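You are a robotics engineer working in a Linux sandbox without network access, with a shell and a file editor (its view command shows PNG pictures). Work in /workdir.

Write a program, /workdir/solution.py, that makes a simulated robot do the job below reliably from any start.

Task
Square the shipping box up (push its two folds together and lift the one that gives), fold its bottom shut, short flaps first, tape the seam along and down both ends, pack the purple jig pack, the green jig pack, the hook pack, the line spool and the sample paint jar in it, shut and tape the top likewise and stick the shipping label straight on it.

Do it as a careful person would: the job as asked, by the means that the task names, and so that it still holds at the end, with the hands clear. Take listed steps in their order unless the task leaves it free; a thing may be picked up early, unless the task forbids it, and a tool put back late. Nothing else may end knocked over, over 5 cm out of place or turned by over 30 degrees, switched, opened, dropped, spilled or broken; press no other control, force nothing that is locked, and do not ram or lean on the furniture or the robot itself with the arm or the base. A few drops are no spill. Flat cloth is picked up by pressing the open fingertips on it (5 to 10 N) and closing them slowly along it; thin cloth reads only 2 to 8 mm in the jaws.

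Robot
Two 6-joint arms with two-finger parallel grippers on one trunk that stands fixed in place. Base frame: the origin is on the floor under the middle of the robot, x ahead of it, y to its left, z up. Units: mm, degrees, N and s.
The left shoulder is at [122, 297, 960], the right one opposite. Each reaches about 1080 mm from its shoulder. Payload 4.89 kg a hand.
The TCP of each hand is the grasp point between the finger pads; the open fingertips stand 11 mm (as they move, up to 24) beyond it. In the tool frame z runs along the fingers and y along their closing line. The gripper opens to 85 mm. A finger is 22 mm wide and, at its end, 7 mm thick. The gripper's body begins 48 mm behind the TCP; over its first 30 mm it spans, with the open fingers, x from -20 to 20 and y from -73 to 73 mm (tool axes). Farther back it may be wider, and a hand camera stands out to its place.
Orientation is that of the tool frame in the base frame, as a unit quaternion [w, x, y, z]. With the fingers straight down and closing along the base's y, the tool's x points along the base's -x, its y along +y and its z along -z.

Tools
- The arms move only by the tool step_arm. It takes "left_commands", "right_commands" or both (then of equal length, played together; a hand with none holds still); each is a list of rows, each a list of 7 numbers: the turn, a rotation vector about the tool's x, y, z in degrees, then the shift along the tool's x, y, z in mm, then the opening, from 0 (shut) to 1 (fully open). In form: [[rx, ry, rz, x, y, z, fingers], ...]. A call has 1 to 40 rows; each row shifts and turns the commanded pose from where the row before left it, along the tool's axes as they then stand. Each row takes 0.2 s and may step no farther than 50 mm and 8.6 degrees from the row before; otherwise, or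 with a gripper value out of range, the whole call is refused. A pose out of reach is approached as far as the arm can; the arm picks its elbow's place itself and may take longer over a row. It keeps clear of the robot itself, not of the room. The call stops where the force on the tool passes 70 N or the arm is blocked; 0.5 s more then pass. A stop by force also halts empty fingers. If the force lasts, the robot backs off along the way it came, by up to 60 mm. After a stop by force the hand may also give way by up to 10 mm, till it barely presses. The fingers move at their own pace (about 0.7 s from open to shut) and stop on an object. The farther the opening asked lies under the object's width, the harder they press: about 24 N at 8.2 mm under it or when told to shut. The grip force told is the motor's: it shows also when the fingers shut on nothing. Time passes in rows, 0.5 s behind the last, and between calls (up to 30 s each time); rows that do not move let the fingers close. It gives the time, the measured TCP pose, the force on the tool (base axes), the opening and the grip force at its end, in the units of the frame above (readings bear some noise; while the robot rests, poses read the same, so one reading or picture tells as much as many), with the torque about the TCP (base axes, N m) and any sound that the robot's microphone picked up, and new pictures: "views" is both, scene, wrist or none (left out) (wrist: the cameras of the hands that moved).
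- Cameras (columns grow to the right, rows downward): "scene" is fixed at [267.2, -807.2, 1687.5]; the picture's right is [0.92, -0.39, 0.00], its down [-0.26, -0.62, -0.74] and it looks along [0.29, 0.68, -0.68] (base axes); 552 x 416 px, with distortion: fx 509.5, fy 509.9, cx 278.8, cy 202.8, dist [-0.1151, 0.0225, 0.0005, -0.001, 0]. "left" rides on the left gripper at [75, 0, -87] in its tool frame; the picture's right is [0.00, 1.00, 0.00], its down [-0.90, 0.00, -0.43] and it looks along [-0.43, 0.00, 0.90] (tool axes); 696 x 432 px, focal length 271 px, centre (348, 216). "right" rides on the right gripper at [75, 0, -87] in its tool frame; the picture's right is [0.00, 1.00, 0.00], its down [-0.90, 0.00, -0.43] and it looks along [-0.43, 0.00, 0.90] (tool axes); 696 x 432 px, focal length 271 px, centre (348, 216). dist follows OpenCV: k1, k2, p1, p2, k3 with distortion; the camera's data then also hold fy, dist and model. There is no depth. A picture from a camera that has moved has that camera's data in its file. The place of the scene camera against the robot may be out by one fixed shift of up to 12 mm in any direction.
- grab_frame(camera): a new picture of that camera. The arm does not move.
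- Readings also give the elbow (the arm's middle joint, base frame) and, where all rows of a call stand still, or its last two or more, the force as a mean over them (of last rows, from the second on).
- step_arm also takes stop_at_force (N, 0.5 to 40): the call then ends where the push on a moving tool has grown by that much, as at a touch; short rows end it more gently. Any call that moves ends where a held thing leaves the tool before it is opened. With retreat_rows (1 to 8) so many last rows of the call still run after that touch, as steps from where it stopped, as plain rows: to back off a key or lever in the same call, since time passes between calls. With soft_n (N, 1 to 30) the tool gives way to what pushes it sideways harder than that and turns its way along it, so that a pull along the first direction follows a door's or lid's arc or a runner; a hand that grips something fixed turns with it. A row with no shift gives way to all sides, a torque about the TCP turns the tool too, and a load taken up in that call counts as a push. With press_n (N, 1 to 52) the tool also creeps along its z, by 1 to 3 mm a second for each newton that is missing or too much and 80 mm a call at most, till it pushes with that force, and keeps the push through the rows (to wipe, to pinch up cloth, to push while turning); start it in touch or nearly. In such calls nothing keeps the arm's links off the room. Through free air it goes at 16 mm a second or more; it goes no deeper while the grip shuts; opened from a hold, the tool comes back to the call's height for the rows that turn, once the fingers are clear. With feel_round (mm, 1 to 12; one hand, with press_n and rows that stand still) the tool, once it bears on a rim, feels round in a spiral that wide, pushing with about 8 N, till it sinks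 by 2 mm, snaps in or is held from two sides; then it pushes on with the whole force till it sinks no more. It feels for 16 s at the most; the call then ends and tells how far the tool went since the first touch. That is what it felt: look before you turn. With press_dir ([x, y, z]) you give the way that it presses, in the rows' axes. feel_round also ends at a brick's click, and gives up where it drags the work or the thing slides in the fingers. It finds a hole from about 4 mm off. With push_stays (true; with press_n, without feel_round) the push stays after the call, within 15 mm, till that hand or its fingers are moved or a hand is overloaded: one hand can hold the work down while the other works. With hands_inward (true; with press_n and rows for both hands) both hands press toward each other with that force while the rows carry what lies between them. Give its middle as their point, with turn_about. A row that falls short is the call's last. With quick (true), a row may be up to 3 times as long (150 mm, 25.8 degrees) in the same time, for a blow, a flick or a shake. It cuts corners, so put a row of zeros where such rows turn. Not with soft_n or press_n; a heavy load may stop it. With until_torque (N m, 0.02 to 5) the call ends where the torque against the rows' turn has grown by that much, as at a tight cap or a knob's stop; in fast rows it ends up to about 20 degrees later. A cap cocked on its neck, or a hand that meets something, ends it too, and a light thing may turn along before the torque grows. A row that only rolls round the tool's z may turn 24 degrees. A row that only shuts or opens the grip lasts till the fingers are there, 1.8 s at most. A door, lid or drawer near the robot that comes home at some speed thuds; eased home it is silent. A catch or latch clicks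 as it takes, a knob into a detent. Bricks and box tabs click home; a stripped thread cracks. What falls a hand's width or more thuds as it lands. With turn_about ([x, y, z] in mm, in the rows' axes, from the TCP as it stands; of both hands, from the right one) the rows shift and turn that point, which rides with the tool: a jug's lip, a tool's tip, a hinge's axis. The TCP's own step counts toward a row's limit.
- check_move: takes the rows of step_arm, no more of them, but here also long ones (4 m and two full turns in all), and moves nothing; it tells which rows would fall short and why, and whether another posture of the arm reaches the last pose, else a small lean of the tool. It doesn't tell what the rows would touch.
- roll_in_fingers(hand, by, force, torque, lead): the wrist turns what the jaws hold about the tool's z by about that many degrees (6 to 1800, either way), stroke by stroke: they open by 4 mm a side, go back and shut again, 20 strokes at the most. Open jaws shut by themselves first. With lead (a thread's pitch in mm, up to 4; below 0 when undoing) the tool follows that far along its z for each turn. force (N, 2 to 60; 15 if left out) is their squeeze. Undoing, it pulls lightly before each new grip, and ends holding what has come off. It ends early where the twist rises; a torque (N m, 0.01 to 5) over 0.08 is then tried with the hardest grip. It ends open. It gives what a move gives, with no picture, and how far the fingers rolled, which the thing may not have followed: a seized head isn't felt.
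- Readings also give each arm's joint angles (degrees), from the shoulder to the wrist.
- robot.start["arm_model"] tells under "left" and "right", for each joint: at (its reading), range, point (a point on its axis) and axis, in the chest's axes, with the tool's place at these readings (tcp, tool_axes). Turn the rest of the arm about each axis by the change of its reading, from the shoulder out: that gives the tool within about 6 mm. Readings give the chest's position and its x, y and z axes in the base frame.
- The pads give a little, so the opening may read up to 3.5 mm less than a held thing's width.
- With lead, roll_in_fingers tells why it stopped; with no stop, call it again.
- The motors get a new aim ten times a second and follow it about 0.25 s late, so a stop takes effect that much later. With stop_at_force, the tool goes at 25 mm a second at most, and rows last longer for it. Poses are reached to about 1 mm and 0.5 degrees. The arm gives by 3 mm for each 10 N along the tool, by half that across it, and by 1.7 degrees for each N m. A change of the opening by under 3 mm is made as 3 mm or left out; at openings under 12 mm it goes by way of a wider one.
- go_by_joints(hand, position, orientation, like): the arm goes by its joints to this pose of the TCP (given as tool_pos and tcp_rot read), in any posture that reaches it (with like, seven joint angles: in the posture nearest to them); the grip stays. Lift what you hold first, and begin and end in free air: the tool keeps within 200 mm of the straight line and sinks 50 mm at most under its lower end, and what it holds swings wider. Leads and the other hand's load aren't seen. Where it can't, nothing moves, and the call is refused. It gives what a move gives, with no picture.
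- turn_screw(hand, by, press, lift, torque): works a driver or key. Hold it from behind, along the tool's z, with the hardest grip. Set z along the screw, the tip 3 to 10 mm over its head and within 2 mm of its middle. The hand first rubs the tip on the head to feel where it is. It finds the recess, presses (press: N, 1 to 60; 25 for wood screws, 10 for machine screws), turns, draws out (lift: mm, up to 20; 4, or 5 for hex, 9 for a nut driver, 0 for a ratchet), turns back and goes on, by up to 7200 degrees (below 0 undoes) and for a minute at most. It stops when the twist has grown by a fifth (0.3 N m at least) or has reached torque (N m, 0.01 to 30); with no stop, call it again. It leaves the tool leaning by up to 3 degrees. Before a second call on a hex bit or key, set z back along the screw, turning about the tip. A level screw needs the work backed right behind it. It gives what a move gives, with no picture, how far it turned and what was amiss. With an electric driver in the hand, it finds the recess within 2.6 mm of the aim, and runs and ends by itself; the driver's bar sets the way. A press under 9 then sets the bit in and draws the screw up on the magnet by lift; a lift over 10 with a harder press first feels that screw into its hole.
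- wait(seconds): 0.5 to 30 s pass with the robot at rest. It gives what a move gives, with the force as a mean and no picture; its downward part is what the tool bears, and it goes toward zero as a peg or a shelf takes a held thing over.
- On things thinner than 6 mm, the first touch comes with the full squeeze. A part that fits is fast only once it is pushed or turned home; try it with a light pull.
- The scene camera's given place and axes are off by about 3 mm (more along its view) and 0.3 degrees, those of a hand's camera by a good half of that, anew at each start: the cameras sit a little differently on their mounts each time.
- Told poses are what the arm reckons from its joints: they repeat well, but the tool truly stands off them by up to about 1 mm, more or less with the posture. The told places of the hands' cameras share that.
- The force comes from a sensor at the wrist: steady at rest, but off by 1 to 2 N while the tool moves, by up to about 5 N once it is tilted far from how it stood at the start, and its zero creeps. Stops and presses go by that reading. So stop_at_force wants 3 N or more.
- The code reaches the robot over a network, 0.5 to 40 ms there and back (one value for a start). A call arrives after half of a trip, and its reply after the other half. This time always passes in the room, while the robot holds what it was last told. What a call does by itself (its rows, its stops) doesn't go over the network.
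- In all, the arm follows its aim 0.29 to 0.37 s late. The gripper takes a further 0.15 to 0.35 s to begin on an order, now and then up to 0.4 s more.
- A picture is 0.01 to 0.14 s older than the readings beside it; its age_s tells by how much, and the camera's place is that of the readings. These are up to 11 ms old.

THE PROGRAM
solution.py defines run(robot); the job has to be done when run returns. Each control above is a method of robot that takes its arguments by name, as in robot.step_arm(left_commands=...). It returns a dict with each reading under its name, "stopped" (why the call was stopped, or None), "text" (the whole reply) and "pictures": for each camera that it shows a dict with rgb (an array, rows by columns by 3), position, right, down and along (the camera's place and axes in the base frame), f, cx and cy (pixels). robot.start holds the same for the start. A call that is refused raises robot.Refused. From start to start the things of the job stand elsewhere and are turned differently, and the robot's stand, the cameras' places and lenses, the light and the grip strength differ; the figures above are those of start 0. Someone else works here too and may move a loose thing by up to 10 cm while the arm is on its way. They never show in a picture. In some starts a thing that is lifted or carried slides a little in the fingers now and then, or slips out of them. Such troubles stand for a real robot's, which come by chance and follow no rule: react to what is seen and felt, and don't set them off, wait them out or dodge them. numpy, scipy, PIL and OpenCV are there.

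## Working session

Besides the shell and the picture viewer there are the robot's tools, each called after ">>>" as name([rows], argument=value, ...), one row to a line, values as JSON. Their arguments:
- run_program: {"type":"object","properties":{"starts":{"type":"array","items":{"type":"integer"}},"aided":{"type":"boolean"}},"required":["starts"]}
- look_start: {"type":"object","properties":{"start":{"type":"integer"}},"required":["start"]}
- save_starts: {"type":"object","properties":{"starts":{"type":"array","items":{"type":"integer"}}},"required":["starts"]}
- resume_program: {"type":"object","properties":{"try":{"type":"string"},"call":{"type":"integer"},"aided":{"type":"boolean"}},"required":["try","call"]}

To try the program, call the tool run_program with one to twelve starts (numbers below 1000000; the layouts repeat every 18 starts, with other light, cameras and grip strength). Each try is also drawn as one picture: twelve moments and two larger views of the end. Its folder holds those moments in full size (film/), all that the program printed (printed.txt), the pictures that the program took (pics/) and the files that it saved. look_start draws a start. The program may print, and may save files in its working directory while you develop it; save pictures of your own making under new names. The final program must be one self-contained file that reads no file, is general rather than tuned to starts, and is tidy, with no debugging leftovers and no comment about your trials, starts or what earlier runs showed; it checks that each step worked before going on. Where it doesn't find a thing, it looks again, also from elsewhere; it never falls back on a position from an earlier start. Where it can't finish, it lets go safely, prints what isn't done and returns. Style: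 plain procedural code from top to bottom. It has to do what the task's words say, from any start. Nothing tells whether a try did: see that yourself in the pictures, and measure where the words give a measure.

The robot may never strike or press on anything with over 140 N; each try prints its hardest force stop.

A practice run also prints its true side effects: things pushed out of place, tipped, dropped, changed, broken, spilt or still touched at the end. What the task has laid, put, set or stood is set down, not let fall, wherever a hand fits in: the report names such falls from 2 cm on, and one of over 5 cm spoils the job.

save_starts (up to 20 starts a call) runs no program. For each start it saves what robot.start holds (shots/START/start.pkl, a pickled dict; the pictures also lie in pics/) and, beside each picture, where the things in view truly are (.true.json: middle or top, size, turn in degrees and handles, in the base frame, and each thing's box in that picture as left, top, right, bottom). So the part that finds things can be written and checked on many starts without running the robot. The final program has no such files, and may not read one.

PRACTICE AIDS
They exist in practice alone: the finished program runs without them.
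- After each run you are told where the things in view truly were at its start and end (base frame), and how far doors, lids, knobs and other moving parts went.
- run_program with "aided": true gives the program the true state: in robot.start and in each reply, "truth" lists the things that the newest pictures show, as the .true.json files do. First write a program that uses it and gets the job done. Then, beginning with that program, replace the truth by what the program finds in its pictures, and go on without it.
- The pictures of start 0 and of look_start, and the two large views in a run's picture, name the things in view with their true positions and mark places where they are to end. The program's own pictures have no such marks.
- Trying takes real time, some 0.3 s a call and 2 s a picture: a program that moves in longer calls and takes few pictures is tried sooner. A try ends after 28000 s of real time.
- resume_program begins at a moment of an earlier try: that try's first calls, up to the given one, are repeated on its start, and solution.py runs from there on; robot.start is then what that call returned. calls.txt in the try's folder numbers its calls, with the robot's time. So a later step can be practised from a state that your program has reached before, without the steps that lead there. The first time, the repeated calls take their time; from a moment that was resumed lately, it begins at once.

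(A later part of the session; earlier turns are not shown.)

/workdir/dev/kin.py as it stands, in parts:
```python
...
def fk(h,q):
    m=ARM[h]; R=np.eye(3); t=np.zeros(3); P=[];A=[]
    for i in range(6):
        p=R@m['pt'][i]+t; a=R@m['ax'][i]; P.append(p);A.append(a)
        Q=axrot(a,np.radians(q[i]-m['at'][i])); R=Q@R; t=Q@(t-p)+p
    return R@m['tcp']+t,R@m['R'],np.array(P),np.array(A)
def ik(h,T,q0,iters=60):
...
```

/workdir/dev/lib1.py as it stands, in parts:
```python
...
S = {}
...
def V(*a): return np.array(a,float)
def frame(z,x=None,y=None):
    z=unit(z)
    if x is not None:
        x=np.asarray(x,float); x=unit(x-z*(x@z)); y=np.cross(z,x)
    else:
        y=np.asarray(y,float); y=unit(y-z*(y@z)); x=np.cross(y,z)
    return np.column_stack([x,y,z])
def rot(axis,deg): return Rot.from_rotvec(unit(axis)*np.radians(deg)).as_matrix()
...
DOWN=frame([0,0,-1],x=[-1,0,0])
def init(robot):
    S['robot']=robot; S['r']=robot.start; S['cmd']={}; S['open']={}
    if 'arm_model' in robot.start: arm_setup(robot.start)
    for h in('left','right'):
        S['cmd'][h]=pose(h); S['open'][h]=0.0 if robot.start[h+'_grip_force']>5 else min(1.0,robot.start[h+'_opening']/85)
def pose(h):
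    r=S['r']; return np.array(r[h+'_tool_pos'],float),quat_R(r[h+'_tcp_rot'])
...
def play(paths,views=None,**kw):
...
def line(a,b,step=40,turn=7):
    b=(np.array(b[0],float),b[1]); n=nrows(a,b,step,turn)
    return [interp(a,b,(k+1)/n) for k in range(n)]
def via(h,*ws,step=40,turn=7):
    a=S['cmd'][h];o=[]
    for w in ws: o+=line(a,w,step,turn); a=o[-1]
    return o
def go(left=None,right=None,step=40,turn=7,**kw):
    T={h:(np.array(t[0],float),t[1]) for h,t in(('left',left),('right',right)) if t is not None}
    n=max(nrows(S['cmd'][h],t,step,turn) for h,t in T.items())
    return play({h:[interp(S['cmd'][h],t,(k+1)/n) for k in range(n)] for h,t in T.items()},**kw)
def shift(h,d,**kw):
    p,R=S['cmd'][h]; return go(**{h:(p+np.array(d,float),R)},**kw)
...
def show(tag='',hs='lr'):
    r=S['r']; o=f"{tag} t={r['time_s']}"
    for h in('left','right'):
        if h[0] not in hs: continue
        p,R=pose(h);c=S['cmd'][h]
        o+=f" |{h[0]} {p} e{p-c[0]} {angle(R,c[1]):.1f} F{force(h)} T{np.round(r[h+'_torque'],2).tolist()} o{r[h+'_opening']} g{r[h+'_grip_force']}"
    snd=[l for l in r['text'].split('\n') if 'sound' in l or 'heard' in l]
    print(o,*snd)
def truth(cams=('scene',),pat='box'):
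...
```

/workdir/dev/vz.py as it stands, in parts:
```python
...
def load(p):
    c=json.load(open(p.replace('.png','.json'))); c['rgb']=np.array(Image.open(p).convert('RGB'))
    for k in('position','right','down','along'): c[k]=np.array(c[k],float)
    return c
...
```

```bash
cd /workdir; ls; ls dev runs; cat dev/kin.py dev/lib1.py dev/gun.py dev/mk.sh dev/mont.py
```

```text
dev
pics
runs
shots
solution.py
start0
summ.py
dev:
e1.py
e10.py
e2.py
e3.py
e4.py
e5.py
e6.py
e7.py
e8.py
e9.py
gun.py
kin.py
lib0.py
lib1.py
mk.sh
mont.py
vz.py

runs:
002_start0
003_start0
004_start0
005_start0
006_start0
007_start0
008_start0
009_start0
010_start0
011_start0
012_start0
013_start0
014_start0
import numpy as np
from scipy.spatial.transform import Rotation as Rot
ARM={}
def axrot(a,t):
    K=np.array([[0,-a[2],a[1]],[a[2],0,-a[0]],[-a[1],a[0],0]])
    return np.eye(3)+np.sin(t)*K+(1-np.cos(t))*K@K
def arm_setup(start):
    c=np.array(start['chest position'],float)
    for h in('left','right'):
        m=start['arm_model'][h]; k=[0,1,3,4,5,6]
        ax=np.array(m['axis'],float)[k]; ax/=np.linalg.norm(ax,axis=1)[:,None]
        u,_,vt=np.linalg.svd(np.array(m['tool_axes'],float).T)
        ARM[h]=dict(at=np.array(m['at'])[k],rng=np.array(m['range'])[k],pt=np.array(m['point'])[k]+c,ax=ax,tcp=np.array(m['tcp'])+c,R=u@vt)
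def fk(h,q):
    m=ARM[h]; R=np.eye(3); t=np.zeros(3); P=[];A=[]
    for i in range(6):
        p=R@m['pt'][i]+t; a=R@m['ax'][i]; P.append(p);A.append(a)
        Q=axrot(a,np.radians(q[i]-m['at'][i])); R=Q@R; t=Q@(t-p)+p
    return R@m['tcp']+t,R@m['R'],np.array(P),np.array(A)
def ik(h,T,q0,iters=60):
    q=np.array(q0,float); m=ARM[h]
    for _ in range(iters):
        p,R,P,A=fk(h,q)
        e=np.r_[T[0]-p,200*Rot.from_matrix(T[1]@R.T).as_rotvec()]
        if np.linalg.norm(e)<0.05: break
        J=np.vstack([np.cross(A,p-P).T,200*A.T])
        d=np.degrees(J.T@np.linalg.solve(J@J.T+25*np.eye(6),e))
        d*=min(1,15/np.abs(d).max())
        q=np.clip(q+d,m['rng'][:,0],m['rng'][:,1])
    return q,float(np.linalg.norm(e))
import json, time
from PIL import Image
import cv2
S = {}
np.set_printoptions(precision=1,suppress=True,linewidth=200)
def quat_R(q): return Rot.from_quat([q[1],q[2],q[3],q[0]]).as_matrix()
def R_quat(R):
    q=Rot.from_matrix(R).as_quat(); return [float(q[3]),float(q[0]),float(q[1]),float(q[2])]
def unit(v):
    v=np.asarray(v,float); return v/np.linalg.norm(v)
def V(*a): return np.array(a,float)
def frame(z,x=None,y=None):
    z=unit(z)
    if x is not None:
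        x=np.asarray(x,float); x=unit(x-z*(x@z)); y=np.cross(z,x)
    else:
        y=np.asarray(y,float); y=unit(y-z*(y@z)); x=np.cross(y,z)
    return np.column_stack([x,y,z])
def rot(axis,deg): return Rot.from_rotvec(unit(axis)*np.radians(deg)).as_matrix()
X,Y,Z=np.eye(3)
DOWN=frame([0,0,-1],x=[-1,0,0])
def init(robot):
    S['robot']=robot; S['r']=robot.start; S['cmd']={}; S['open']={}
    if 'arm_model' in robot.start: arm_setup(robot.start)
    for h in('left','right'):
        S['cmd'][h]=pose(h); S['open'][h]=0.0 if robot.start[h+'_grip_force']>5 else min(1.0,robot.start[h+'_opening']/85)
def pose(h):
    r=S['r']; return np.array(r[h+'_tool_pos'],float),quat_R(r[h+'_tcp_rot'])
def force(h): return np.array(S['r'][h+'_contact_force'],float)
def interp(a,b,t):
    rv=Rot.from_matrix(a[1].T@b[1]).as_rotvec()
    return a[0]+(b[0]-a[0])*t,a[1]@Rot.from_rotvec(rv*t).as_matrix()
def angle(A,B): return float(np.degrees(Rot.from_matrix(A.T@B).magnitude()))
def nrows(a,b,step,turn):
    return max(1,int(np.ceil(np.linalg.norm(b[0]-a[0])/step)),int(np.ceil(angle(a[1],b[1])/turn)))
def rows_of(start,path,op):
    rows=[];p,R=start
    for k,(q,Q) in enumerate(path):
        rows.append([*map(float,np.degrees(Rot.from_matrix(R.T@Q).as_rotvec())),*map(float,R.T@(q-p)),float(op)])
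        p,R=q,Q
    return rows
def play(paths,views=None,**kw):
    n=max(len(p) for p in paths.values())
    for i in range(0,n,40):
        args={}
        for h,p in paths.items():
            p=list(p)+[p[-1]]*(n-len(p)); seg=p[i:i+40]
            args[h+'_commands']=rows_of(S['cmd'][h],seg,S['open'][h]); S['cmd'][h]=seg[-1]
        if views and i+40>=n: args['views']=views
        S['r']=r=S['robot'].step_arm(**args,**kw)
        if r['stopped']:
            print('STOP',r['stopped'])
            for h in paths: S['cmd'][h]=pose(h)
            break
        for h in paths:
            e=np.linalg.norm(pose(h)[0]-S['cmd'][h][0])
            if e>3+0.7*np.linalg.norm(force(h)) or 'press_n' in kw or 'soft_n' in kw:
                if not('press_n' in kw or 'soft_n' in kw): print('RESYNC',h,round(e,1),r['text'].split('\n')[0][:150])
                S['cmd'][h]=pose(h)
    return r
def line(a,b,step=40,turn=7):
    b=(np.array(b[0],float),b[1]); n=nrows(a,b,step,turn)
    return [interp(a,b,(k+1)/n) for k in range(n)]
def via(h,*ws,step=40,turn=7):
    a=S['cmd'][h];o=[]
    for w in ws: o+=line(a,w,step,turn); a=o[-1]
    return o
def go(left=None,right=None,step=40,turn=7,**kw):
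    T={h:(np.array(t[0],float),t[1]) for h,t in(('left',left),('right',right)) if t is not None}
    n=max(nrows(S['cmd'][h],t,step,turn) for h,t in T.items())
    return play({h:[interp(S['cmd'][h],t,(k+1)/n) for k in range(n)] for h,t in T.items()},**kw)
def shift(h,d,**kw):
    p,R=S['cmd'][h]; return go(**{h:(p+np.array(d,float),R)},**kw)
def grip(h,o,**kw):
    S['open'][h]=o; return play({h:[S['cmd'][h]]},**kw)
def show(tag='',hs='lr'):
    r=S['r']; o=f"{tag} t={r['time_s']}"
    for h in('left','right'):
        if h[0] not in hs: continue
        p,R=pose(h);c=S['cmd'][h]
        o+=f" |{h[0]} {p} e{p-c[0]} {angle(R,c[1]):.1f} F{force(h)} T{np.round(r[h+'_torque'],2).tolist()} o{r[h+'_opening']} g{r[h+'_grip_force']}"
    snd=[l for l in r['text'].split('\n') if 'sound' in l or 'heard' in l]
    print(o,*snd)
def truth(cams=('scene',),pat='box'):
    T={}
    for c in cams:
        r=S['robot'].grab_frame(camera=c) if c else S['r']
        for t in r.get('truth',[]): T[t['name']]=t
    o=[]
    for n,t in sorted(T.items()):
        if any(p in n for p in pat.split('|')):
            n=n.replace('shipping box ','').replace(' flap','').replace('bottom','B').replace('top','T')
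            o.append(f"{n}:{t['now']:.0f}" if 'now' in t else f"{n}:{t.get('centre',t.get('top'))} y{t['yaw']:.0f} t{t.get('tilt')}")
    print('   TRUTH',' '.join(o))
    return T
def cam_pose(campos,target,up):
    al=unit(np.array(target,float)-np.array(campos,float)); up=np.array(up,float)
    dn=unit(-(up-al*(up@al))); rt=np.cross(dn,al)
    Ct=np.column_stack([[0,1,0],[-0.903,0,-0.43],[-0.43,0,0.903]]); Ct/=np.linalg.norm(Ct,axis=0)
    R=np.column_stack([rt,dn,al])@Ct.T
    return np.array(campos,float)-R@np.array([75,0,-87.]),R
GRIP_R=frame([1,0,-1],x=[1,0,0]); GRIP_P=V(-55,-16,-3); ROLLER=V(142.5,-51.5,0)
def gun_pose(roller,G): return (np.array(roller,float)+G@(GRIP_P-ROLLER),G@GRIP_R)
def gun_frame(fwd,nrm,pitch):
    G=np.column_stack([fwd,nrm,np.cross(fwd,nrm)]); return G@rot(Z,-pitch)
def roller_now():
    p,R=pose('right'); return p+R@GRIP_R.T@(ROLLER-GRIP_P)
def take_gun(g,yaw):
    G=rot(Z,yaw); Rg=G@GRIP_R; P=g+G@GRIP_P
    go(right=([700,-160,1000],rot(Z,170)@DOWN))
    S['open']['right']=0.6
    play({'right':via('right',(P+V(0,0,100),Rg))+line((P+V(0,0,100),Rg),(P,Rg),15)})
    grip('right',0); show('grip','r')
    shift('right',[0,0,120],step=15)
#!/bin/bash
cd /workdir; cat dev/kin.py dev/lib1.py "$@" > solution.py
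import sys,numpy as np
from PIL import Image, ImageDraw
# usage: mont.py out cols scale files...   (file may have :x0,y0,x1,y1 crop; suffix :r rotates 180)
out=sys.argv[1];cols=int(sys.argv[2]);sc=float(sys.argv[3]);ims=[]
for f in sys.argv[4:]:
    parts=f.split(':'); im=Image.open(parts[0]).convert('RGB')
    for p in parts[1:]:
        if p=='r': im=im.rotate(180)
        else: im=im.crop(tuple(int(v) for v in p.split(',')))
    im=im.resize((int(im.width*sc),int(im.height*sc)),Image.LANCZOS)
    ImageDraw.Draw(im).text((3,3),parts[0].split('/')[-1],fill=(255,255,0))
    ims.append(im)
W=max(i.width for i in ims);H=max(i.height for i in ims);rows=(len(ims)+cols-1)//cols
o=Image.new('RGB',(W*cols,H*rows))
for k,i in enumerate(ims): o.paste(i,(k%cols*W,k//cols*H))
o.save(out)
```

View /workdir/start0/pics/000_scene.png

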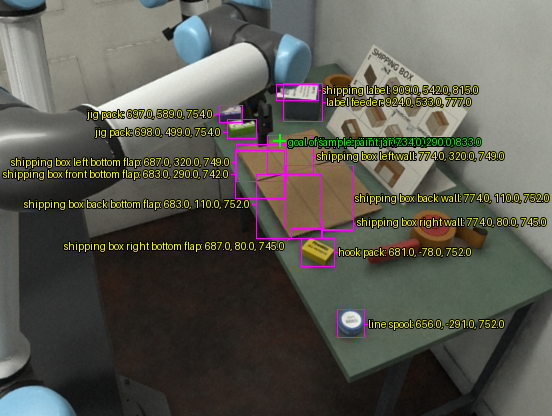

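```bash
cd /workdir; cat dev/e10.py; echo ------; cat dev/e6.py; echo -----; cat dev/e8.py; echo ----; cat dev/vz.py; ls runs/014_start0 runs/014_start0/*; cat runs/014_start0/printed.txt | cut -c1-400
```

```text
def tipat(P,R,off): return (np.array(P,float)-R@np.array(off,float),R)
def square(xc,yl,xw,yl2):
    def rp(P,R=DOWN): return tipat(P,R,(0,7,24))
    def lp(P,R=DOWN): return tipat(P,R,(0,-7,24))
    yr=yl-420
    S['open']['left']=0;S['open']['right']=0
    go(right=rp([xc,yr-15,850]),left=lp([xc,yl+15,850]))
    go(right=rp([xc,yr-15,741.5]),left=lp([xc,yl+15,741.5]),step=20)
    go(right=rp([xc,yr-3,741.5]),left=lp([xc,yl+3,741.5]))
    go(right=rp([xc,yr+10,741.5]),left=lp([xc,yl-14,741.5]),step=2); show('sq')
    shift('right',[0,0,18],step=3)
    go(right=rp([xc,yr+2,775]),left=lp([xc,yl,741.5]),step=3); show('ease')
    n=16; Lp=[];Rp=[]
    for k in range(1,n+1):
        f=k/n; t=np.radians(14+46*f); x=xc+(xw-xc)*f; y=yl+(yl2-yl)*f
        Rp.append(rp([x,y-240-180*np.cos(t)-2*np.sin(t),743+180*np.sin(t)-12],DOWN)); Lp.append(lp([x,y,741.5+7*f],rot(X,-36*f)@DOWN))
    play({'right':Rp,'left':Lp}); show('60'); truth(['right'],'wall|box')
    R=rot(X,50)@DOWN; yb=yl2-240
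    play({'right':via('right',(S['cmd']['right'][0]+V(0,-30,0),DOWN),rp([xw,yb-130,860],R))}); truth(['left'],'wall')
    for top in (90,95,100):
        go(right=rp([xw,yb-3-117/np.tan(np.radians(top)),860],R),step=10); show(top); truth(['left'],'wall')
        shift('right',[0,-35,0],step=10); truth(['left'],'wall')
def run(robot):
    init(robot)
    square(774,410,689,300)
    go(right=([500,0,1000],DOWN),left=([689,400,1000],DOWN),views='both'); truth([None])
------
def tipat(P,R,off): return (np.array(P,float)-R@np.array(off,float),R)
def run(robot):
    init(robot)
    xc,yl,yb=774,410,170
    Rr=DOWN; Rl=DOWN
    def rp(P,R=DOWN): return tipat(P,R,(0,7,24))
    def lp(P,R=DOWN): return tipat(P,R,(0,-7,24))
    S['open']['left']=0;S['open']['right']=0
    go(right=rp([xc,-25,850]),left=lp([xc,yl+15,850]))
    go(right=rp([xc,-25,741.5]),left=lp([xc,yl+15,741.5]),step=20)
    go(right=rp([xc,-13,741.5]),left=lp([xc,yl+3,741.5]))
    go(right=rp([xc,0,741.5]),left=lp([xc,yl-14,741.5]),step=2); show('sq')
    shift('right',[0,0,18],step=3); show('lift')
    go(right=rp([xc,-8,775]),left=lp([xc,yl,741.5]),step=3); show('ease'); truth(['right'],'wall|box')
    def arc(t,R=DOWN): 
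        t=np.radians(t); return rp([xc,yb-180*np.cos(t)-2*np.sin(t),743+180*np.sin(t)-10],R)
    n=12
    play({'right':[arc(14+k*3,rot(X,k*2.5)@DOWN) for k in range(1,n+1)],'left':[lp([xc,yl,741.5+k*0.6],rot(X,-k*3)@DOWN) for k in range(1,n+1)]}); show('50'); truth(['right','scene'],'wall')
    R=rot(X,30)@DOWN
    last=50
    for top in (90,100,110):
        play({'right':[arc(t,R) for t in np.arange(last,top+0.1,2.5)]}); show(top); truth(['left'],'wall')
        last=top-30
        play({'right':[arc(t,R) for t in np.arange(top,last-0.1,-5)]}); show('back'); truth(['left'],'wall')
    shift('right',[0,-60,0],step=10); show('back'); truth(['right','scene'])
    robot.wait(seconds=10); truth(['left'],'wall')
-----
def snap(tag):
    r=S['r']; print(tag,'t',r['time_s'],'roller',roller_now(),'F',force('right')-S['f0'],'T',np.round(np.array(r['right_torque'])-S['t0'],2).tolist(),'o',r['right_opening'],'FL',force('left'),*[l for l in r['text'].split('\n') if not l.startswith(('left','right','chest','time'))])
def run(robot):
    init(robot)
    take_gun(V(933,-153,769),-5)
    go(right=gun_pose([810,40,850],gun_frame(X,Z,50)),step=25); print(S['r']['right_joint angles'])
    S['open']['left']=0
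    RL=rot(X,-30)@DOWN
    go(left=([774,350,850],RL)); go(left=([774,350,779],RL)); shift('left',[0,0,-10],step=2); show()
    G=gun_frame(X,Z,50)
    go(right=gun_pose([810,40,775],G),step=15)
    S['f0']=force('right');S['t0']=np.array(S['r']['right_torque'])
    for z in (768,764,761,758,755):
        go(right=gun_pose([810,40,z],G),step=2); snap(z)
    truth(['right'],'gun|tape')
    for x in (800,780,750,720,680):
        go(right=gun_pose([x,40,755],G),step=5); snap(x)
    truth(['left','scene'],'gun|tape')
    for p in (70,90,105,120,130):
        go(right=gun_pose([680,40,755],gun_frame(X,Z,p)),step=20,turn=3); snap(p)
    truth(['left','scene'],'gun|tape')
    for z in (770,790,820,860):
        go(right=gun_pose([680,40,z],gun_frame(X,Z,130)),step=5,turn=3); snap(z)
    truth(['left','scene'],'gun|tape')
----
import numpy as np, json, cv2
from PIL import Image
def load(p):
    c=json.load(open(p.replace('.png','.json'))); c['rgb']=np.array(Image.open(p).convert('RGB'))
    for k in('position','right','down','along'): c[k]=np.array(c[k],float)
    return c
def proj(c,P):
    d=np.asarray(P,float)-c['position']; z=d@c['along']; x=d@c['right']/z; y=d@c['down']/z
    if 'dist' in c:
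        k1,k2,p1,p2,k3=c['dist']; r=x*x+y*y; g=1+k1*r+k2*r*r+k3*r**3
        x,y=x*g+2*p1*x*y+p2*(r+2*x*x),y*g+p1*(r+2*y*y)+2*p2*x*y
    return np.stack([c['cx']+c['f']*x,c['cy']+c.get('fy',c['f'])*y],-1)
def rect(c,o,u,v,ur,vr,s=3,grid=20):
    U,Vv=np.meshgrid(np.arange(ur[0],ur[1],1/s),np.arange(vr[1],vr[0],-1/s))
    p=proj(c,np.array(o)+U[...,None]*np.array(u)+Vv[...,None]*np.array(v)).astype(np.float32)
    im=cv2.remap(c['rgb'],p[...,0]-0.5,p[...,1]-0.5,cv2.INTER_CUBIC)
    if grid:
        ov=im.copy()
        for a in range(int(np.ceil(ur[0]/grid))*grid,int(ur[1]),grid):
            x=int((a-ur[0])*s); cv2.line(ov,(x,0),(x,im.shape[0]),(0,255,255),1); cv2.putText(im,str(a),(x+1,10),0,0.33,(255,255,0),1);cv2.putText(ov,str(a),(x+1,10),0,0.33,(255,255,0),1)
        for a in range(int(np.ceil(vr[0]/grid))*grid,int(vr[1]),grid):
            y=int((vr[1]-a)*s); cv2.line(ov,(0,y),(im.shape[1],y),(0,255,255),1); cv2.putText(im,str(a),(0,y-1),0,0.33,(255,255,0),1); cv2.putText(ov,str(a),(0,y-1),0,0.33,(255,255,0),1)
        im=(0.7*im+0.3*ov).astype(np.uint8)
    return im
def tile(ims,cols,out):
    H=max(i.shape[0] for i in ims);W=max(i.shape[1] for i in ims)
    o=np.zeros((H*((len(ims)+cols-1)//cols),W*cols,3),np.uint8)
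    for k,i in enumerate(ims): o[k//cols*H:k//cols*H+i.shape[0],k%cols*W:k%cols*W+i.shape[1]]=i
    Image.fromarray(o).save(out)
runs/014_start0/calls.txt
runs/014_start0/film.png
runs/014_start0/printed.txt
runs/014_start0/solution.py

runs/014_start0:
calls.txt
film
film.png
pics
printed.txt
solution.py

runs/014_start0/film:
00_0s.png
01_5s.png
02_5s.png
03_11s.png
04_11s.png
05_18s.png
06_18s.png
07_25s.png
08_25s.png
09_32s.png
10_32s.png
11_32s.png

runs/014_start0/pics:
000_left.json
000_left.png
000_right.json
000_right.png
000_scene.json
000_scene.png
010_right.json
010_right.png
013_left.json
013_left.png
015_left.json
015_left.png
017_left.json
017_left.png
020_left.json
020_left.png
022_left.json
022_left.png
024_left.json
024_left.png
026_left.json
026_left.png
027_left.json
027_left.png
027_right.json
027_right.png
027_scene.json
027_scene.png
sq t=7.5 |l [774.2 415.  767.1] e[ 0.2 12.   1.6] 1.7 F[-2.1 31.8  1.2] T[0.58, -0.1, 0.02] o0.0 g18.1 |r [776.1 -19.3 765.7] e[  2.1 -12.3   0.2] 1.4 F[  0.3 -33.    1.9] T[-0.35, 0.01, -0.23] o0.0 g19.4
ease t=11.3 |l [774.5 417.9 766.9] e[0.5 0.9 1.4] 0.3 F[0.3 3.1 1.5] T[0.13, -0.07, 0.03] o0.0 g18.2 |r [773.9 -17.  798.9] e[-0.1 -2.  -0.1] 0.2 F[-0.6 -4.4 -0.6] T[-0.07, -0.07, -0.04] o0.0 g19.3
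60 t=15.2 |l [689.4 322.4 764.4] e[0.4 2.6 0.6] 0.4 F[ 0.8  7.7 -1.5] T[0.15, 0.08, -0.12] o0.0 g18.2 |r [690.5 -41.1 914.8] e[ 1.5 -2.4  3.9] 0.2 F[ 0.3 -6.2  6.4] T[0.0, 0.03, -0.02] o0.0 g19.3
   TRUTH shipping box:[690.0, 184.0, 744.0] y-90 t1 back B:0 back wall:120 inside:[650.0, 181.0, 836.0] y-90 tNone left B:0 left T:0 left wall:60 right B:-0 right T:-0 right wall:60
   TRUTH back wall:138 left wall:42 right wall:42
STOP stopped in row 8 (right hand): the force on the tool passed its limit at 77 N (the readings are from after the stop); the commanded pose is now the measured one
90 t=19.7 |l [690.  330.9 764.7] e[ 1.  11.1  0.9] 1.0 F[ 0.   1.5 -2.1] T[0.03, 0.02, -0.06] o0.0 g17.6 |r [694.  -50.6 895.6] e[0. 0. 0.] 0.0 F[-1.5 -3.3 -0.4] T[0.21, -0.09, -0.16] o5.8 g0.1
   TRUTH back wall:122 left wall:58 right wall:58
   TRUTH back wall:146 left wall:34 right wall:34
95 t=24.7 |l [690.2 329.9 765.5] e[ 1.2 10.1  1.7] 0.9 F[ 0.   1.9 -0.5] T[-0.01, 0.05, -0.11] o0.0 g18.0 |r [689.2  43.1 868.9] e[ 0.2 -1.3 -1.2] 0.5 F[-0.3 -3.8 -0.2] T[0.19, 0.0, -0.04] o0.0 g0.1
   TRUTH back wall:91 left wall:89 right wall:89
   TRUTH back wall:112 left wall:68 right wall:68
100 t=27.9 |l [689.9 331.3 764.9] e[ 0.9 11.5  1.1] 0.3 F[-0.7  7.3 -2.2] T[-0.5, -0.04, -0.13] o0.0 g18.4 |r [689.3  51.3 869.3] e[ 0.3 -3.4 -0.8] 0.6 F[-0.7 -9.8 -0.5] T[0.2, -0.06, -0.1] o0.6 g0.1
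   TRUTH back wall:88 left wall:93 right wall:92
   TRUTH back wall:105 left wall:75 right wall:75
RESYNC left 7.5 time_s: 31.6
   TRUTH shipping box:[674.0, 262.0, 742.0] y-100 t0 back B:0 back wall:160 front B:0 inside:[635.0, 268.0, 833.0] y-100 tNone left B:0 left T:0 left wall:20 right B:-0 right wall:20
```

```bash
cd /workdir; cat summ.py; python3 -c "
import json
d=json.load(open('shots/0/pics/000_scene.true.json'))
for t in (d if isinstance(d,list) else d.get('things',d)): print(t)
" | cut -c1-420; ls shots/0 shots/0/pics
```

```text
import json,pickle
for s in range(18):
    d=pickle.load(open(f'shots/{s}/start.pkl','rb'))
    T={}
    for c in ['scene','left','right']:
        for t in json.load(open(f'shots/{s}/pics/000_{c}.true.json'))['things']:
            T[(t['name'],tuple(t.get('centre',t.get('top'))))]=t
    print('==',s,d['left_tool_pos'],d['right_tool_pos'],d['chest position'], d['pictures']['scene']['position'].round())
    for k,t in T.items():
        if 'flap' in k[0] or ('wall' in k[0] and 'back' not in k[0]): continue
        print('   ',k[0],k[1],t.get('size'),t.get('yaw'),t.get('pivot',''),t.get('now',''))
{'name': 'shipping box', 'centre': [774.0, 290.0, 742.0], 'size': [240.0, 91.0, 4.0], 'yaw': -90.0, 'tilt': 0, 'foot_top_z': [740.0, 743.0]}
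{'name': 'jig pack', 'centre': [697.0, 589.0, 754.0], 'size': [95.0, 50.0, 28.0], 'yaw': 168.0, 'tilt': 0, 'foot_top_z': [740.0, 768.0], 'box': [219, 105, 242, 122]}
{'name': 'shipping box inside', 'top': [734.0, 290.0, 833.0], 'size': [228.0, 168.0], 'yaw': -90.0}
{'name': 'jig pack', 'centre': [698.0, 499.0, 754.0], 'size': [95.0, 50.0, 28.0], 'yaw': -4.0, 'tilt': 0, 'foot_top_z': [740.0, 768.0], 'box': [227, 119, 256, 138]}
{'name': 'hook pack', 'centre': [681.0, -78.0, 752.0], 'size': [70.0, 42.0, 24.0], 'yaw': -58.0, 'tilt': 0, 'foot_top_z': [740.0, 764.0], 'box': [301, 238, 334, 266]}
{'name': 'line spool', 'centre': [656.0, -291.0, 752.0], 'size': [54.0, 54.0, 24.0], 'yaw': 163.0, 'tilt': 0, 'foot_top_z': [740.0, 764.0], 'box': [337, 309, 364, 337]}
{'name': 'sample paint jar', 'centre': [837.0, 708.0, 767.0], 'size': [48.0, 48.0, 55.0], 'yaw': 7.0, 'tilt': 0, 'foot_top_z': [740.0, 795.0]}
{'name': 'shipping label', 'centre': [909.0, 542.0, 815.0], 'size': [92.0, 130.0, 0.0], 'yaw': -121.0, 'tilt': 0, 'foot_top_z': [815.0, 816.0], 'box': [276, 84, 318, 100]}
{'name': 'shipping box left bottom flap', 'centre': [687.0, 320.0, 749.0], 'handles': [[649.0, 291.0, 750.0]], 'moves': 'turns', 'axis': [0.0, -1.0, 0.03], 'pivot': [732.0, 320.0, 749.0], 'now': 0.0, 'shut_open': [90.0, 0.0], 'box': [236, 144, 286, 181]}
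{'name': 'shipping box front bottom flap', 'centre': [683.0, 290.0, 742.0], 'handles': [[645.0, 329.0, 742.0]], 'moves': 'turns', 'axis': [0.0, 1.0, 0.0], 'pivot': [728.0, 290.0, 742.0], 'now': 0.0, 'shut_open': [90.0, 0.0], 'box': [235, 150, 284, 198]}
{'name': 'shipping box back bottom flap', 'centre': [683.0, 110.0, 752.0], 'handles': [[645.0, 71.0, 752.0]], 'moves': 'turns', 'axis': [0.0, -1.0, 0.0], 'pivot': [728.0, 110.0, 752.0], 'now': 0.0, 'shut_open': [90.0, 0.0], 'box': [256, 174, 321, 238]}
{'name': 'shipping box right bottom flap', 'centre': [687.0, 80.0, 745.0], 'handles': [[649.0, 109.0, 744.0]], 'moves': 'turns', 'axis': [0.0, 1.0, -0.03], 'pivot': [732.0, 80.0, 745.0], 'now': -0.0, 'shut_open': [90.0, 0.0], 'box': [291, 228, 322, 238]}
{'name': 'shipping box left wall', 'centre': [774.0, 320.0, 749.0], 'moves': 'turns', 'axis': [-1.0, 0.0, 0.0], 'pivot': [774.0, 230.0, 750.0], 'now': 2.0, 'shut_open': [90.0, 0.0], 'box': [267, 135, 313, 173]}
{'name': 'label feeder', 'centre': [924.0, 533.0, 777.0], 'size': [120.0, 118.0, 75.0], 'yaw': -121.0, 'tilt': 0, 'foot_top_z': [740.0, 815.0], 'box': [283, 83, 322, 121]}
{'name': 'shipping box right wall', 'centre': [774.0, 80.0, 745.0], 'moves': 'turns', 'axis': [-1.0, 0.0, 0.0], 'pivot': [774.0, 170.0, 743.0], 'now': 2.0, 'shut_open': [90.0, 0.0], 'box': [323, 219, 353, 230]}
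{'name': 'shipping box back wall', 'centre': [774.0, 110.0, 752.0], 'moves': 'turns', 'axis': [-1.0, 0.0, 0.0], 'pivot': [774.0, -10.0, 750.0], 'now': 178.0, 'shut_open': [90.0, 0.0], 'box': [285, 165, 353, 229]}
shots/0:
pics
start.pkl

shots/0/pics:
000_left.json
000_left.png
000_left.true.json
000_right.json
000_right.png
000_right.true.json
000_scene.json
000_scene.png
000_scene.true.json
```

```bash
cd /workdir; python3 - <<'E'
import pickle,numpy as np
d=pickle.load(open('shots/0/start.pkl','rb'))
print(d.keys())
for h in('left','right'):
    m=d['arm_model'][h]
    for k,v in m.items(): print(h,k,v)
print(d['text'][:1500])
E
python3 summ.py | grep -E "==|box \(|gun|jar|pack|spool|label|roll" | cut -c1-110 | awk '/==/{printf "\n"} {gsub(/\.0/,""); gsub(/\[[^]]*\]/,""); gsub(/ +/," "); gsub(/shipping |sample paint |red tape |line /,""); printf "%s;", $0}' | cut -c1-520
```

```text
dict_keys(['stopped', 'text', 'time_s', 'left_tool_pos', 'left_tcp_rot', 'left_contact_force', 'left_torque', 'left_opening', 'left_grip_force', 'left_joint angles', 'left_elbow', 'right_tool_pos', 'right_tcp_rot', 'right_contact_force', 'right_torque', 'right_opening', 'right_grip_force', 'right_joint angles', 'right_elbow', 'chest position', 'chest axes', 'pictures', 'arm_model'])
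left at [-26.64, 7.88, 0.0, 103.64, 111.54, 89.99, -26.69]
left range [[-170.0, 170.0], [-95.0, 112.0], [0.0, 0.0], [2.0, 164.0], [-66.0, 273.0], [-170.0, 170.0], [-175.0, 175.0]]
left point [[60.0, 420.0, 0.0], [121.9, 296.7, 0.0], [121.9, 296.7, 0.0], [115.2, 439.9, 421.0], [441.2, 603.4, 277.2], [498.1, 489.9, 277.2], [587.5, 534.7, 177.2]]
left axis [[0.0, 0.0, -1.0], [-0.4484, 0.8938, 0.0], [0.0, 0.0, 0.0], [-0.4484, 0.8938, 0.0], [0.4484, -0.8938, 0.0], [0.8938, 0.4484, 0.0003], [-0.0003, 0.0, 1.0]]
left slides [False, False, False, False, False, False, False]
left tcp [587.6, 534.7, 35.2]
left tool_axes [[-1.0, 0.0008, -0.0003], [0.0008, 1.0, 0.0], [0.0003, 0.0, -1.0]]
right at [29.11, 21.5, 0.0, 71.85, 93.43, 90.0, 29.09]
right range [[-170.0, 170.0], [-95.0, 112.0], [0.0, 0.0], [2.0, 164.0], [-66.0, 273.0], [-170.0, 170.0], [-175.0, 175.0]]
right point [[60.0, -420.0, 0.0], [-7.1, -299.4, 0.0], [-7.1, -299.4, 0.0], [192.7, -338.1, 395.4], [534.6, -147.8, 372.6], [472.8, -36.8, 372.6], [560.3, 11.9, 272.7]]
right axis [[0.0, 0.0, 1.0], [-0.4864, 0.8737, 0.0], [0.0, 0.0, 0.0], [-0.4864, 0.8737, 0.0], [0.4864, -0.8737, 0.0], [-0.8737, -0.4864, -0.0015], [0.0013, 0.0007, -1.0]]
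right slides [False, False, False, False, False, False, False]
right tcp [560.5, 12.0, 130.7]
right tool_axes [[-1.0, -0.0003, -0.0013], [-0.0003, 1.0, 0.0007], [0.0013, 0.0007, -1.0]]
time_s: 0.0
left_tool_pos: [587.5, 534.7, 995.2]
left_tcp_rot: [0.0, 0.0, 1.0, 0.0]
left_contact_force: [0.0, 0.0, 0.0]
left_torque: [0.0, 0.0, 0.0]
left_opening: 85.1
left_grip_force: 0.1
left_joint angles: [-26.6, 7.9, 0.0, 103.6, 111.5, 90.0, -26.7]
left_elbow: [115.1, 440.0, 1380.9]
right_tool_pos: [560.5, 12.1, 1090.6]
right_tcp_rot: [0.001, 0.0, 1.0, 0.0]
right_contact_force: [0.0, 0.0, 0.0]
right_torque: [0.0, 0.0, 0.0]
right_opening: 85.1
right_grip_force: 0.1
right_joint angles: [29.1, 21.5, 0.0, 71.8, 93.4, 90.0, 29.1]
right_elbow: [193.0, -338.1, 1355.0]
chest position: [-0.1, -0.2, 959.9]
chest axes: [[1.0, 0.0, 0.0], [0.0, 1.0, 0.0], [0.0, 0.0, 1.0]]

== 0 ; box (774, 290, 742) -90 ; jig pack (697, 589, 754) 168 ; jig pack (698, 499, 754) -4 ; hook pack (681, -78, 752) -58 ; spool (656, -291, 752) 163 ; jar (837, 708, 767) 7 ; label (909, 542, 815) -121 ; label feeder (924, 533, 777) -121 ;
== 1 ; jig pack (730, 520, 754) -19 ; jig pack (847, 668, 754) -112 ; hook pack (715, -82, 752) -61 ; spool (676, -223, 752) 5 ; jar (751, 643, 767) 153 ; label (907, 498, 815) -87 ;
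== 2 ; box (774, 240, 742) -90 ; jig pack (678, 467, 754) 28 ; jig pack (813, 642, 754) 81 ; hook pack (719, -104, 752) 116 ; spool (735, -250, 752) -3 ; jar (702, 561, 767) -33 ; label (830, 459, 815) -102 ; label feeder (848, 455, 777) -102 ;
== 3 ; box (824, 290, 742) -90 ; jig pack (753, 537, 754) 134 ; jig pack (722, 674, 754) 66 ; hook pack (727, -44, 752) 156 ; spool (822, -275, 752) 91 ; jar (852, 694, 767) 85 ; label (890, 503, 815) -71 ; label feeder (907, 509, 777) -71 ;
== 4 ; box (824, 240, 742) -90 ; jig pack (725, 532, 754) 137 ; jig pack (724, 402, 754) 179 ; hook pack (753, -90, 752) -1 ; spool (705, -285, 752) -70 ; jar (864, 625, 767) 83 ; label (840, 456, 815) -86 ;
== 5 ; box (824, 240, 742) -90 ; jig pack (734, 663, 754) 172 ; jig pack (759, 508, 754) 137 ; hook pack (727, -113, 752) -96 ; spool (725, -281, 752) 149 ; jar (842, 650, 767) 112 ; label (933, 467, 815) -112 ;
== 6 ; jig pack (761, 519, 754) 166 ; jig pack (736, 642, 754) 42 ; hook pack (687, -49, 752) 62 ; spool (697, -269, 752) -88 ; jar (641, 705, 767) 82 ; label (922, 509, 815) -93 ;
== 7 ; box (824, 240, 742) -90 ; jig pack (775, 557, 754) 19 ; jig pack (775, 453, 754) -9 ; hook pack (734, -102, 752) -10 ; spool (711, -179, 752) -164 ; jar (853, 691, 767) -116 ; label (915, 456, 815) -91 ; label feeder (933, 456, 777) -91 ;
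== 8 ; jig pack (693, 551, 754) -12 ; jig pack (692, 723, 754) 58 ; hook pack (731, -158, 752) -164 ; spool (715, -263, 752) 29 ; jar (823, 647, 767) 0 ; label (907, 512, 815) -107 ;
== 9 ; jig pack (726, 594, 754) 167 ; jig pack (787, 502, 754) -14 ; hook pack (711, -78, 752) 62 ; spool (716, -212, 752) 111 ; jar (804, 697, 767) 66 ; label (912, 580, 815) -84 ;
== 10 ; box (824, 240, 742) -90 ; jig pack (702, 551, 754) 163 ; jig pack (729, 415, 754) -174 ; hook pack (792, -102, 752) 177 ; spool (708, -309, 752) 118 ; jar (802, 652, 767) -165 ; label (843, 487, 815) -84 ;
== 11 ; box (824, 240, 742) -90 ; jig pack (789, 484, 754) 53 ; jig pack (766, 649, 754) 62 ; hook pack (742, -149, 752) 101 ; spool (739, -242, 752) 79 ; jar (690, 465, 767) 63 ; label (905, 451, 815) -102 ; label feeder (923, 448, 777) -102 ;
== 12 ; box (824, 290, 742) -90 ; jig pack (781, 545, 754) 3 ; jig pack (714, 460, 754) 1 ; hook pack (716, -120, 752) -93 ; spool (756, -245, 752) 71 ; jar (787, 657, 767) -110 ; label (942, 517, 815) -76 ;
== 13 ; box (824, 290, 742) -90 ; jig pack (816, 696, 754) -100 ; jig pack (722, 465, 754) -5 ; hook pack (795, -138, 752) -8 ; spool (832, -261, 752) -46 ; jar (705, 679, 767) -98 ; label (875, 513, 815) -97 ; label feeder (893, 511, 777) -97 ;
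== 14 ; box (834, 238, 742) -94 ; jig pack (835, 537, 754) 85 ; jig pack (800, 428, 754) 18 ; hook pack (734, -152, 752) -145 ; spool (686, -281, 752) -53 ; jar (698, 687, 767) 52 ; label (954, 488, 815) -79 ;
== 15 ; box (774, 240, 742) -90 ; jig pack (814, 663, 754) 130 ; jig pack (762, 518, 754) -29 ; hook pack (683, -123, 752) 14 ; spool (722, -227, 752) 152 ; jar (676, 637, 767) -134 ; label (898, 456, 815) -100 ;
== 16 ; box (824, 240, 742) -90 ; jig pack (724, 552, 754) -6 ; jig pack (740, 448, 754) 151 ; hook pack (772, -95, 752) 149 ; spool (724, -204, 752) -137 ; jar (848, 606, 767) -177 ; label (882, 483, 815) -71 ;
== 17 ; jig pack (731, 545, 754) -104 ; jig pack (731, 435, 754) -3 ; hook pack (729, -116, 752) -127 ; spool (817, -204, 752) 97 ; jar (809, 686, 767) -165 ; label (886, 487, 815) -79 ;
```

```bash
cd /workdir; python3 - <<'E'
s=open('dev/lib1.py').read()
s=s.replace("""            for h in paths: S['cmd'][h]=pose(h)
            break""","""            for h in ('left','right'): S['cmd'][h]=pose(h)
            break""")
s+='''
def joints(h): return np.array(S['r'][h+'_joint angles'])[[0,1,3,4,5,6]]
def reach(h,path,q=None):
    q=joints(h) if q is None else q; w=0
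    for T in path:
        q,e=ik(h,T,q); w=max(w,e)
    return q,w
def both(f,n,**kw):
    L=[f((k+1)/n) for k in range(n)]
    return play({'left':[l[0] for l in L],'right':[l[1] for l in L]},**kw)
def tipat(P,R,off): return (np.array(P,float)-R@np.array(off,float),R)
def grip2(o,**kw):
    S['open']['left']=S['open']['right']=o; return play({h:[S['cmd'][h]] for h in('left','right')},**kw)
def jj(): print('   q',joints('left'),joints('right'))
'''
open('dev/lib1.py','w').write(s)
E
cat > dev/off.py <<'E'
import pickle
exec(open('/workdir/dev/kin.py').read()); exec(open('/workdir/dev/lib1.py').read()); exec(open('/workdir/dev/gun.py').read())
class FR: pass
def offline(s=0):
    r=FR(); r.start=pickle.load(open(f'/workdir/shots/{s}/start.pkl','rb')); init(r)
E
python3 - <<'E'
exec(open('/workdir/dev/off.py').read()); offline()
def flapR(th,tilt,up):
    t=np.radians(th); d=V(0,-np.cos(t),np.sin(t)); a=np.radians(tilt)
    return frame(X*np.cos(a)-d*np.sin(a),x=d*up)
for up in(1,-1):
  for tilt in (0,20,40):
    for h,y in(('left',410),('right',170)):
        T=(V(660,y-45,821),flapR(60,tilt,up)); q,e=reach(h,line(pose(h),T))
        T2=(V(660,y+30,830),flapR(110,tilt,up)); q2,e2=reach(h,line(T,T2),q)
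        T3=(V(740,y,990),rot(Y,90)@flapR(90,tilt,up)); q3,e3=reach(h,line(T2,T3),q2)
        print(up,tilt,h,q.round(),round(e),q2.round(),round(e2),q3.round(),round(e3))
E
```

```text
1 0 left [-13.  70. 120. 273.  77. 150.] 36 [-26.  69. 121. 273.  63. 175.] 84 [-11.  27.  79. 106.  90. 169.] 73
1 0 right [  45.   79.   67.  236.  135. -150.] 0 [  49.   84.   50.  224.  139. -175.] 87 [  32.   78.    2.   60.   90. -148.] 226
1 20 left [ -6.  57. 127. 257.  94. 150.] 0 [-28.  55. 130. 252.  57. 175.] 46 [ -9.  39.  57.  76.  93. 171.] 32
1 20 right [  41.   65.   86.  221.  119. -138.] 0 [  50.   71.   63.  192.  142. -175.] 0 [  26.  112.    2.  -66.   76. -149.] 649
1 40 left [ -0.  45. 127. 226. 109. 156.] 0 [-29.  38. 132. 214.  56. 175.] 0 [ -9.  58.  25.  43.  95. 173.] 0
1 40 right [  36.   55.   94.  204.  101. -136.] 0 [  49.   62.   64.  156.  136. -154.] 0 [  24.  112.    2.  -66.   68. -158.] 633
-1 0 left [-13.  70. 120. 273.  77. -30.] 36 [-25.  68. 121. 273.  65.  20.] 38 [-11.  27.  79. 106.  90. -11.] 0
-1 0 right [ 45.  79.  67. 236. 135.  30.] 0 [ 49.  84.  50. 224. 139. -20.] 0 [32. 77.  2. 60. 90. 32.] 226
-1 20 left [ -6.  57. 127. 257.  94. -30.] 0 [-28.  55. 130. 252.  57.   8.] 0 [-9. 39. 57. 76. 93. -9.] 0
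-1 20 right [ 41.  65.  86. 221. 119.  42.] 0 [ 50.  71.  63. 192. 142.   5.] 0 [ 26. 112.   2. -66.  76.  31.] 649
-1 40 left [ -0.  45. 127. 226. 109. -24.] 0 [-29.  38. 132. 214.  56.  -5.] 0 [-9. 58. 25. 43. 95. -7.] 0
-1 40 right [ 36.  55.  94. 204. 101.  44.] 0 [ 49.  62.  64. 156. 136.  26.] 0 [ 24. 112.   2. -66.  68.  22.] 633
```

```bash
cd /workdir; cat > dev/sq.py <<'E'
def square(xc,yl,xw,yl2,top=80):
    def rp(P,R=DOWN): return tipat(P,R,(0,7,24))
    def lp(P,R=DOWN): return tipat(P,R,(0,-7,24))
    yr=yl-420
    S['open']['left']=0;S['open']['right']=0
    go(right=rp([xc,yr-15,850]),left=lp([xc,yl+15,850]))
    go(right=rp([xc,yr-15,741.5]),left=lp([xc,yl+15,741.5]),step=20)
    go(right=rp([xc,yr-3,741.5]),left=lp([xc,yl+3,741.5]))
    go(right=rp([xc,yr+10,741.5]),left=lp([xc,yl-14,741.5]),step=2); show('sq')
    shift('right',[0,0,18],step=3)
    go(right=rp([xc,yr+2,775]),left=lp([xc,yl,741.5]),step=3); show('ease')
    def arc(t,y,x,r=180,dz=-12,R=DOWN):
        t=np.radians(t); return rp([x,y-240-r*np.cos(t)-2*np.sin(t),743+r*np.sin(t)+dz],R)
    def f1(f):
        x=xc+(xw-xc)*f; y=yl+(yl2-yl)*f
        return lp([x,y,741.5+7*f],rot(X,-36*f)@DOWN),arc(14+36*f,y,x,180-14*f,-12*(1-f),rot(X,40*f)@DOWN)
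    both(f1,16); show('50'); truth(['left'],'wall|box')
    R=rot(X,40)@DOWN
    play({'right':[arc(50,yl2,xw,r,0,R) for r in(160,155,150)]+[arc(t,yl2,xw,150,0,R) for t in np.arange(53,top+1,3)]}); show('top'); truth(['left'],'wall|box')
    play({'right':[arc(t,yl2,xw,150,0,R) for t in np.arange(top,49,-5)]}); show('back'); truth(['left'],'wall|box')
    play({'right':via('right',(S['cmd']['right'][0]+V(0,-70,0),R),(V(600,-60,950),DOWN)),'left':via('left',(S['cmd']['left'][0]+V(0,8,5),S['cmd']['left'][1]),(S['cmd']['left'][0]+V(0,20,150),DOWN),(V(600,300,950),DOWN))})
E
cat > dev/e11.py <<'E'
def run(robot):
    init(robot)
    square(774,410,735,280)
    truth(['left','right'],'wall|box'); jj(); print(fk('right',joints('right'))[0],pose('right')[0])
    robot.wait(seconds=20); truth(['left'],'wall|box')
E
dev/mk.sh dev/sq.py dev/e11.py
```

```text
(no output)
```

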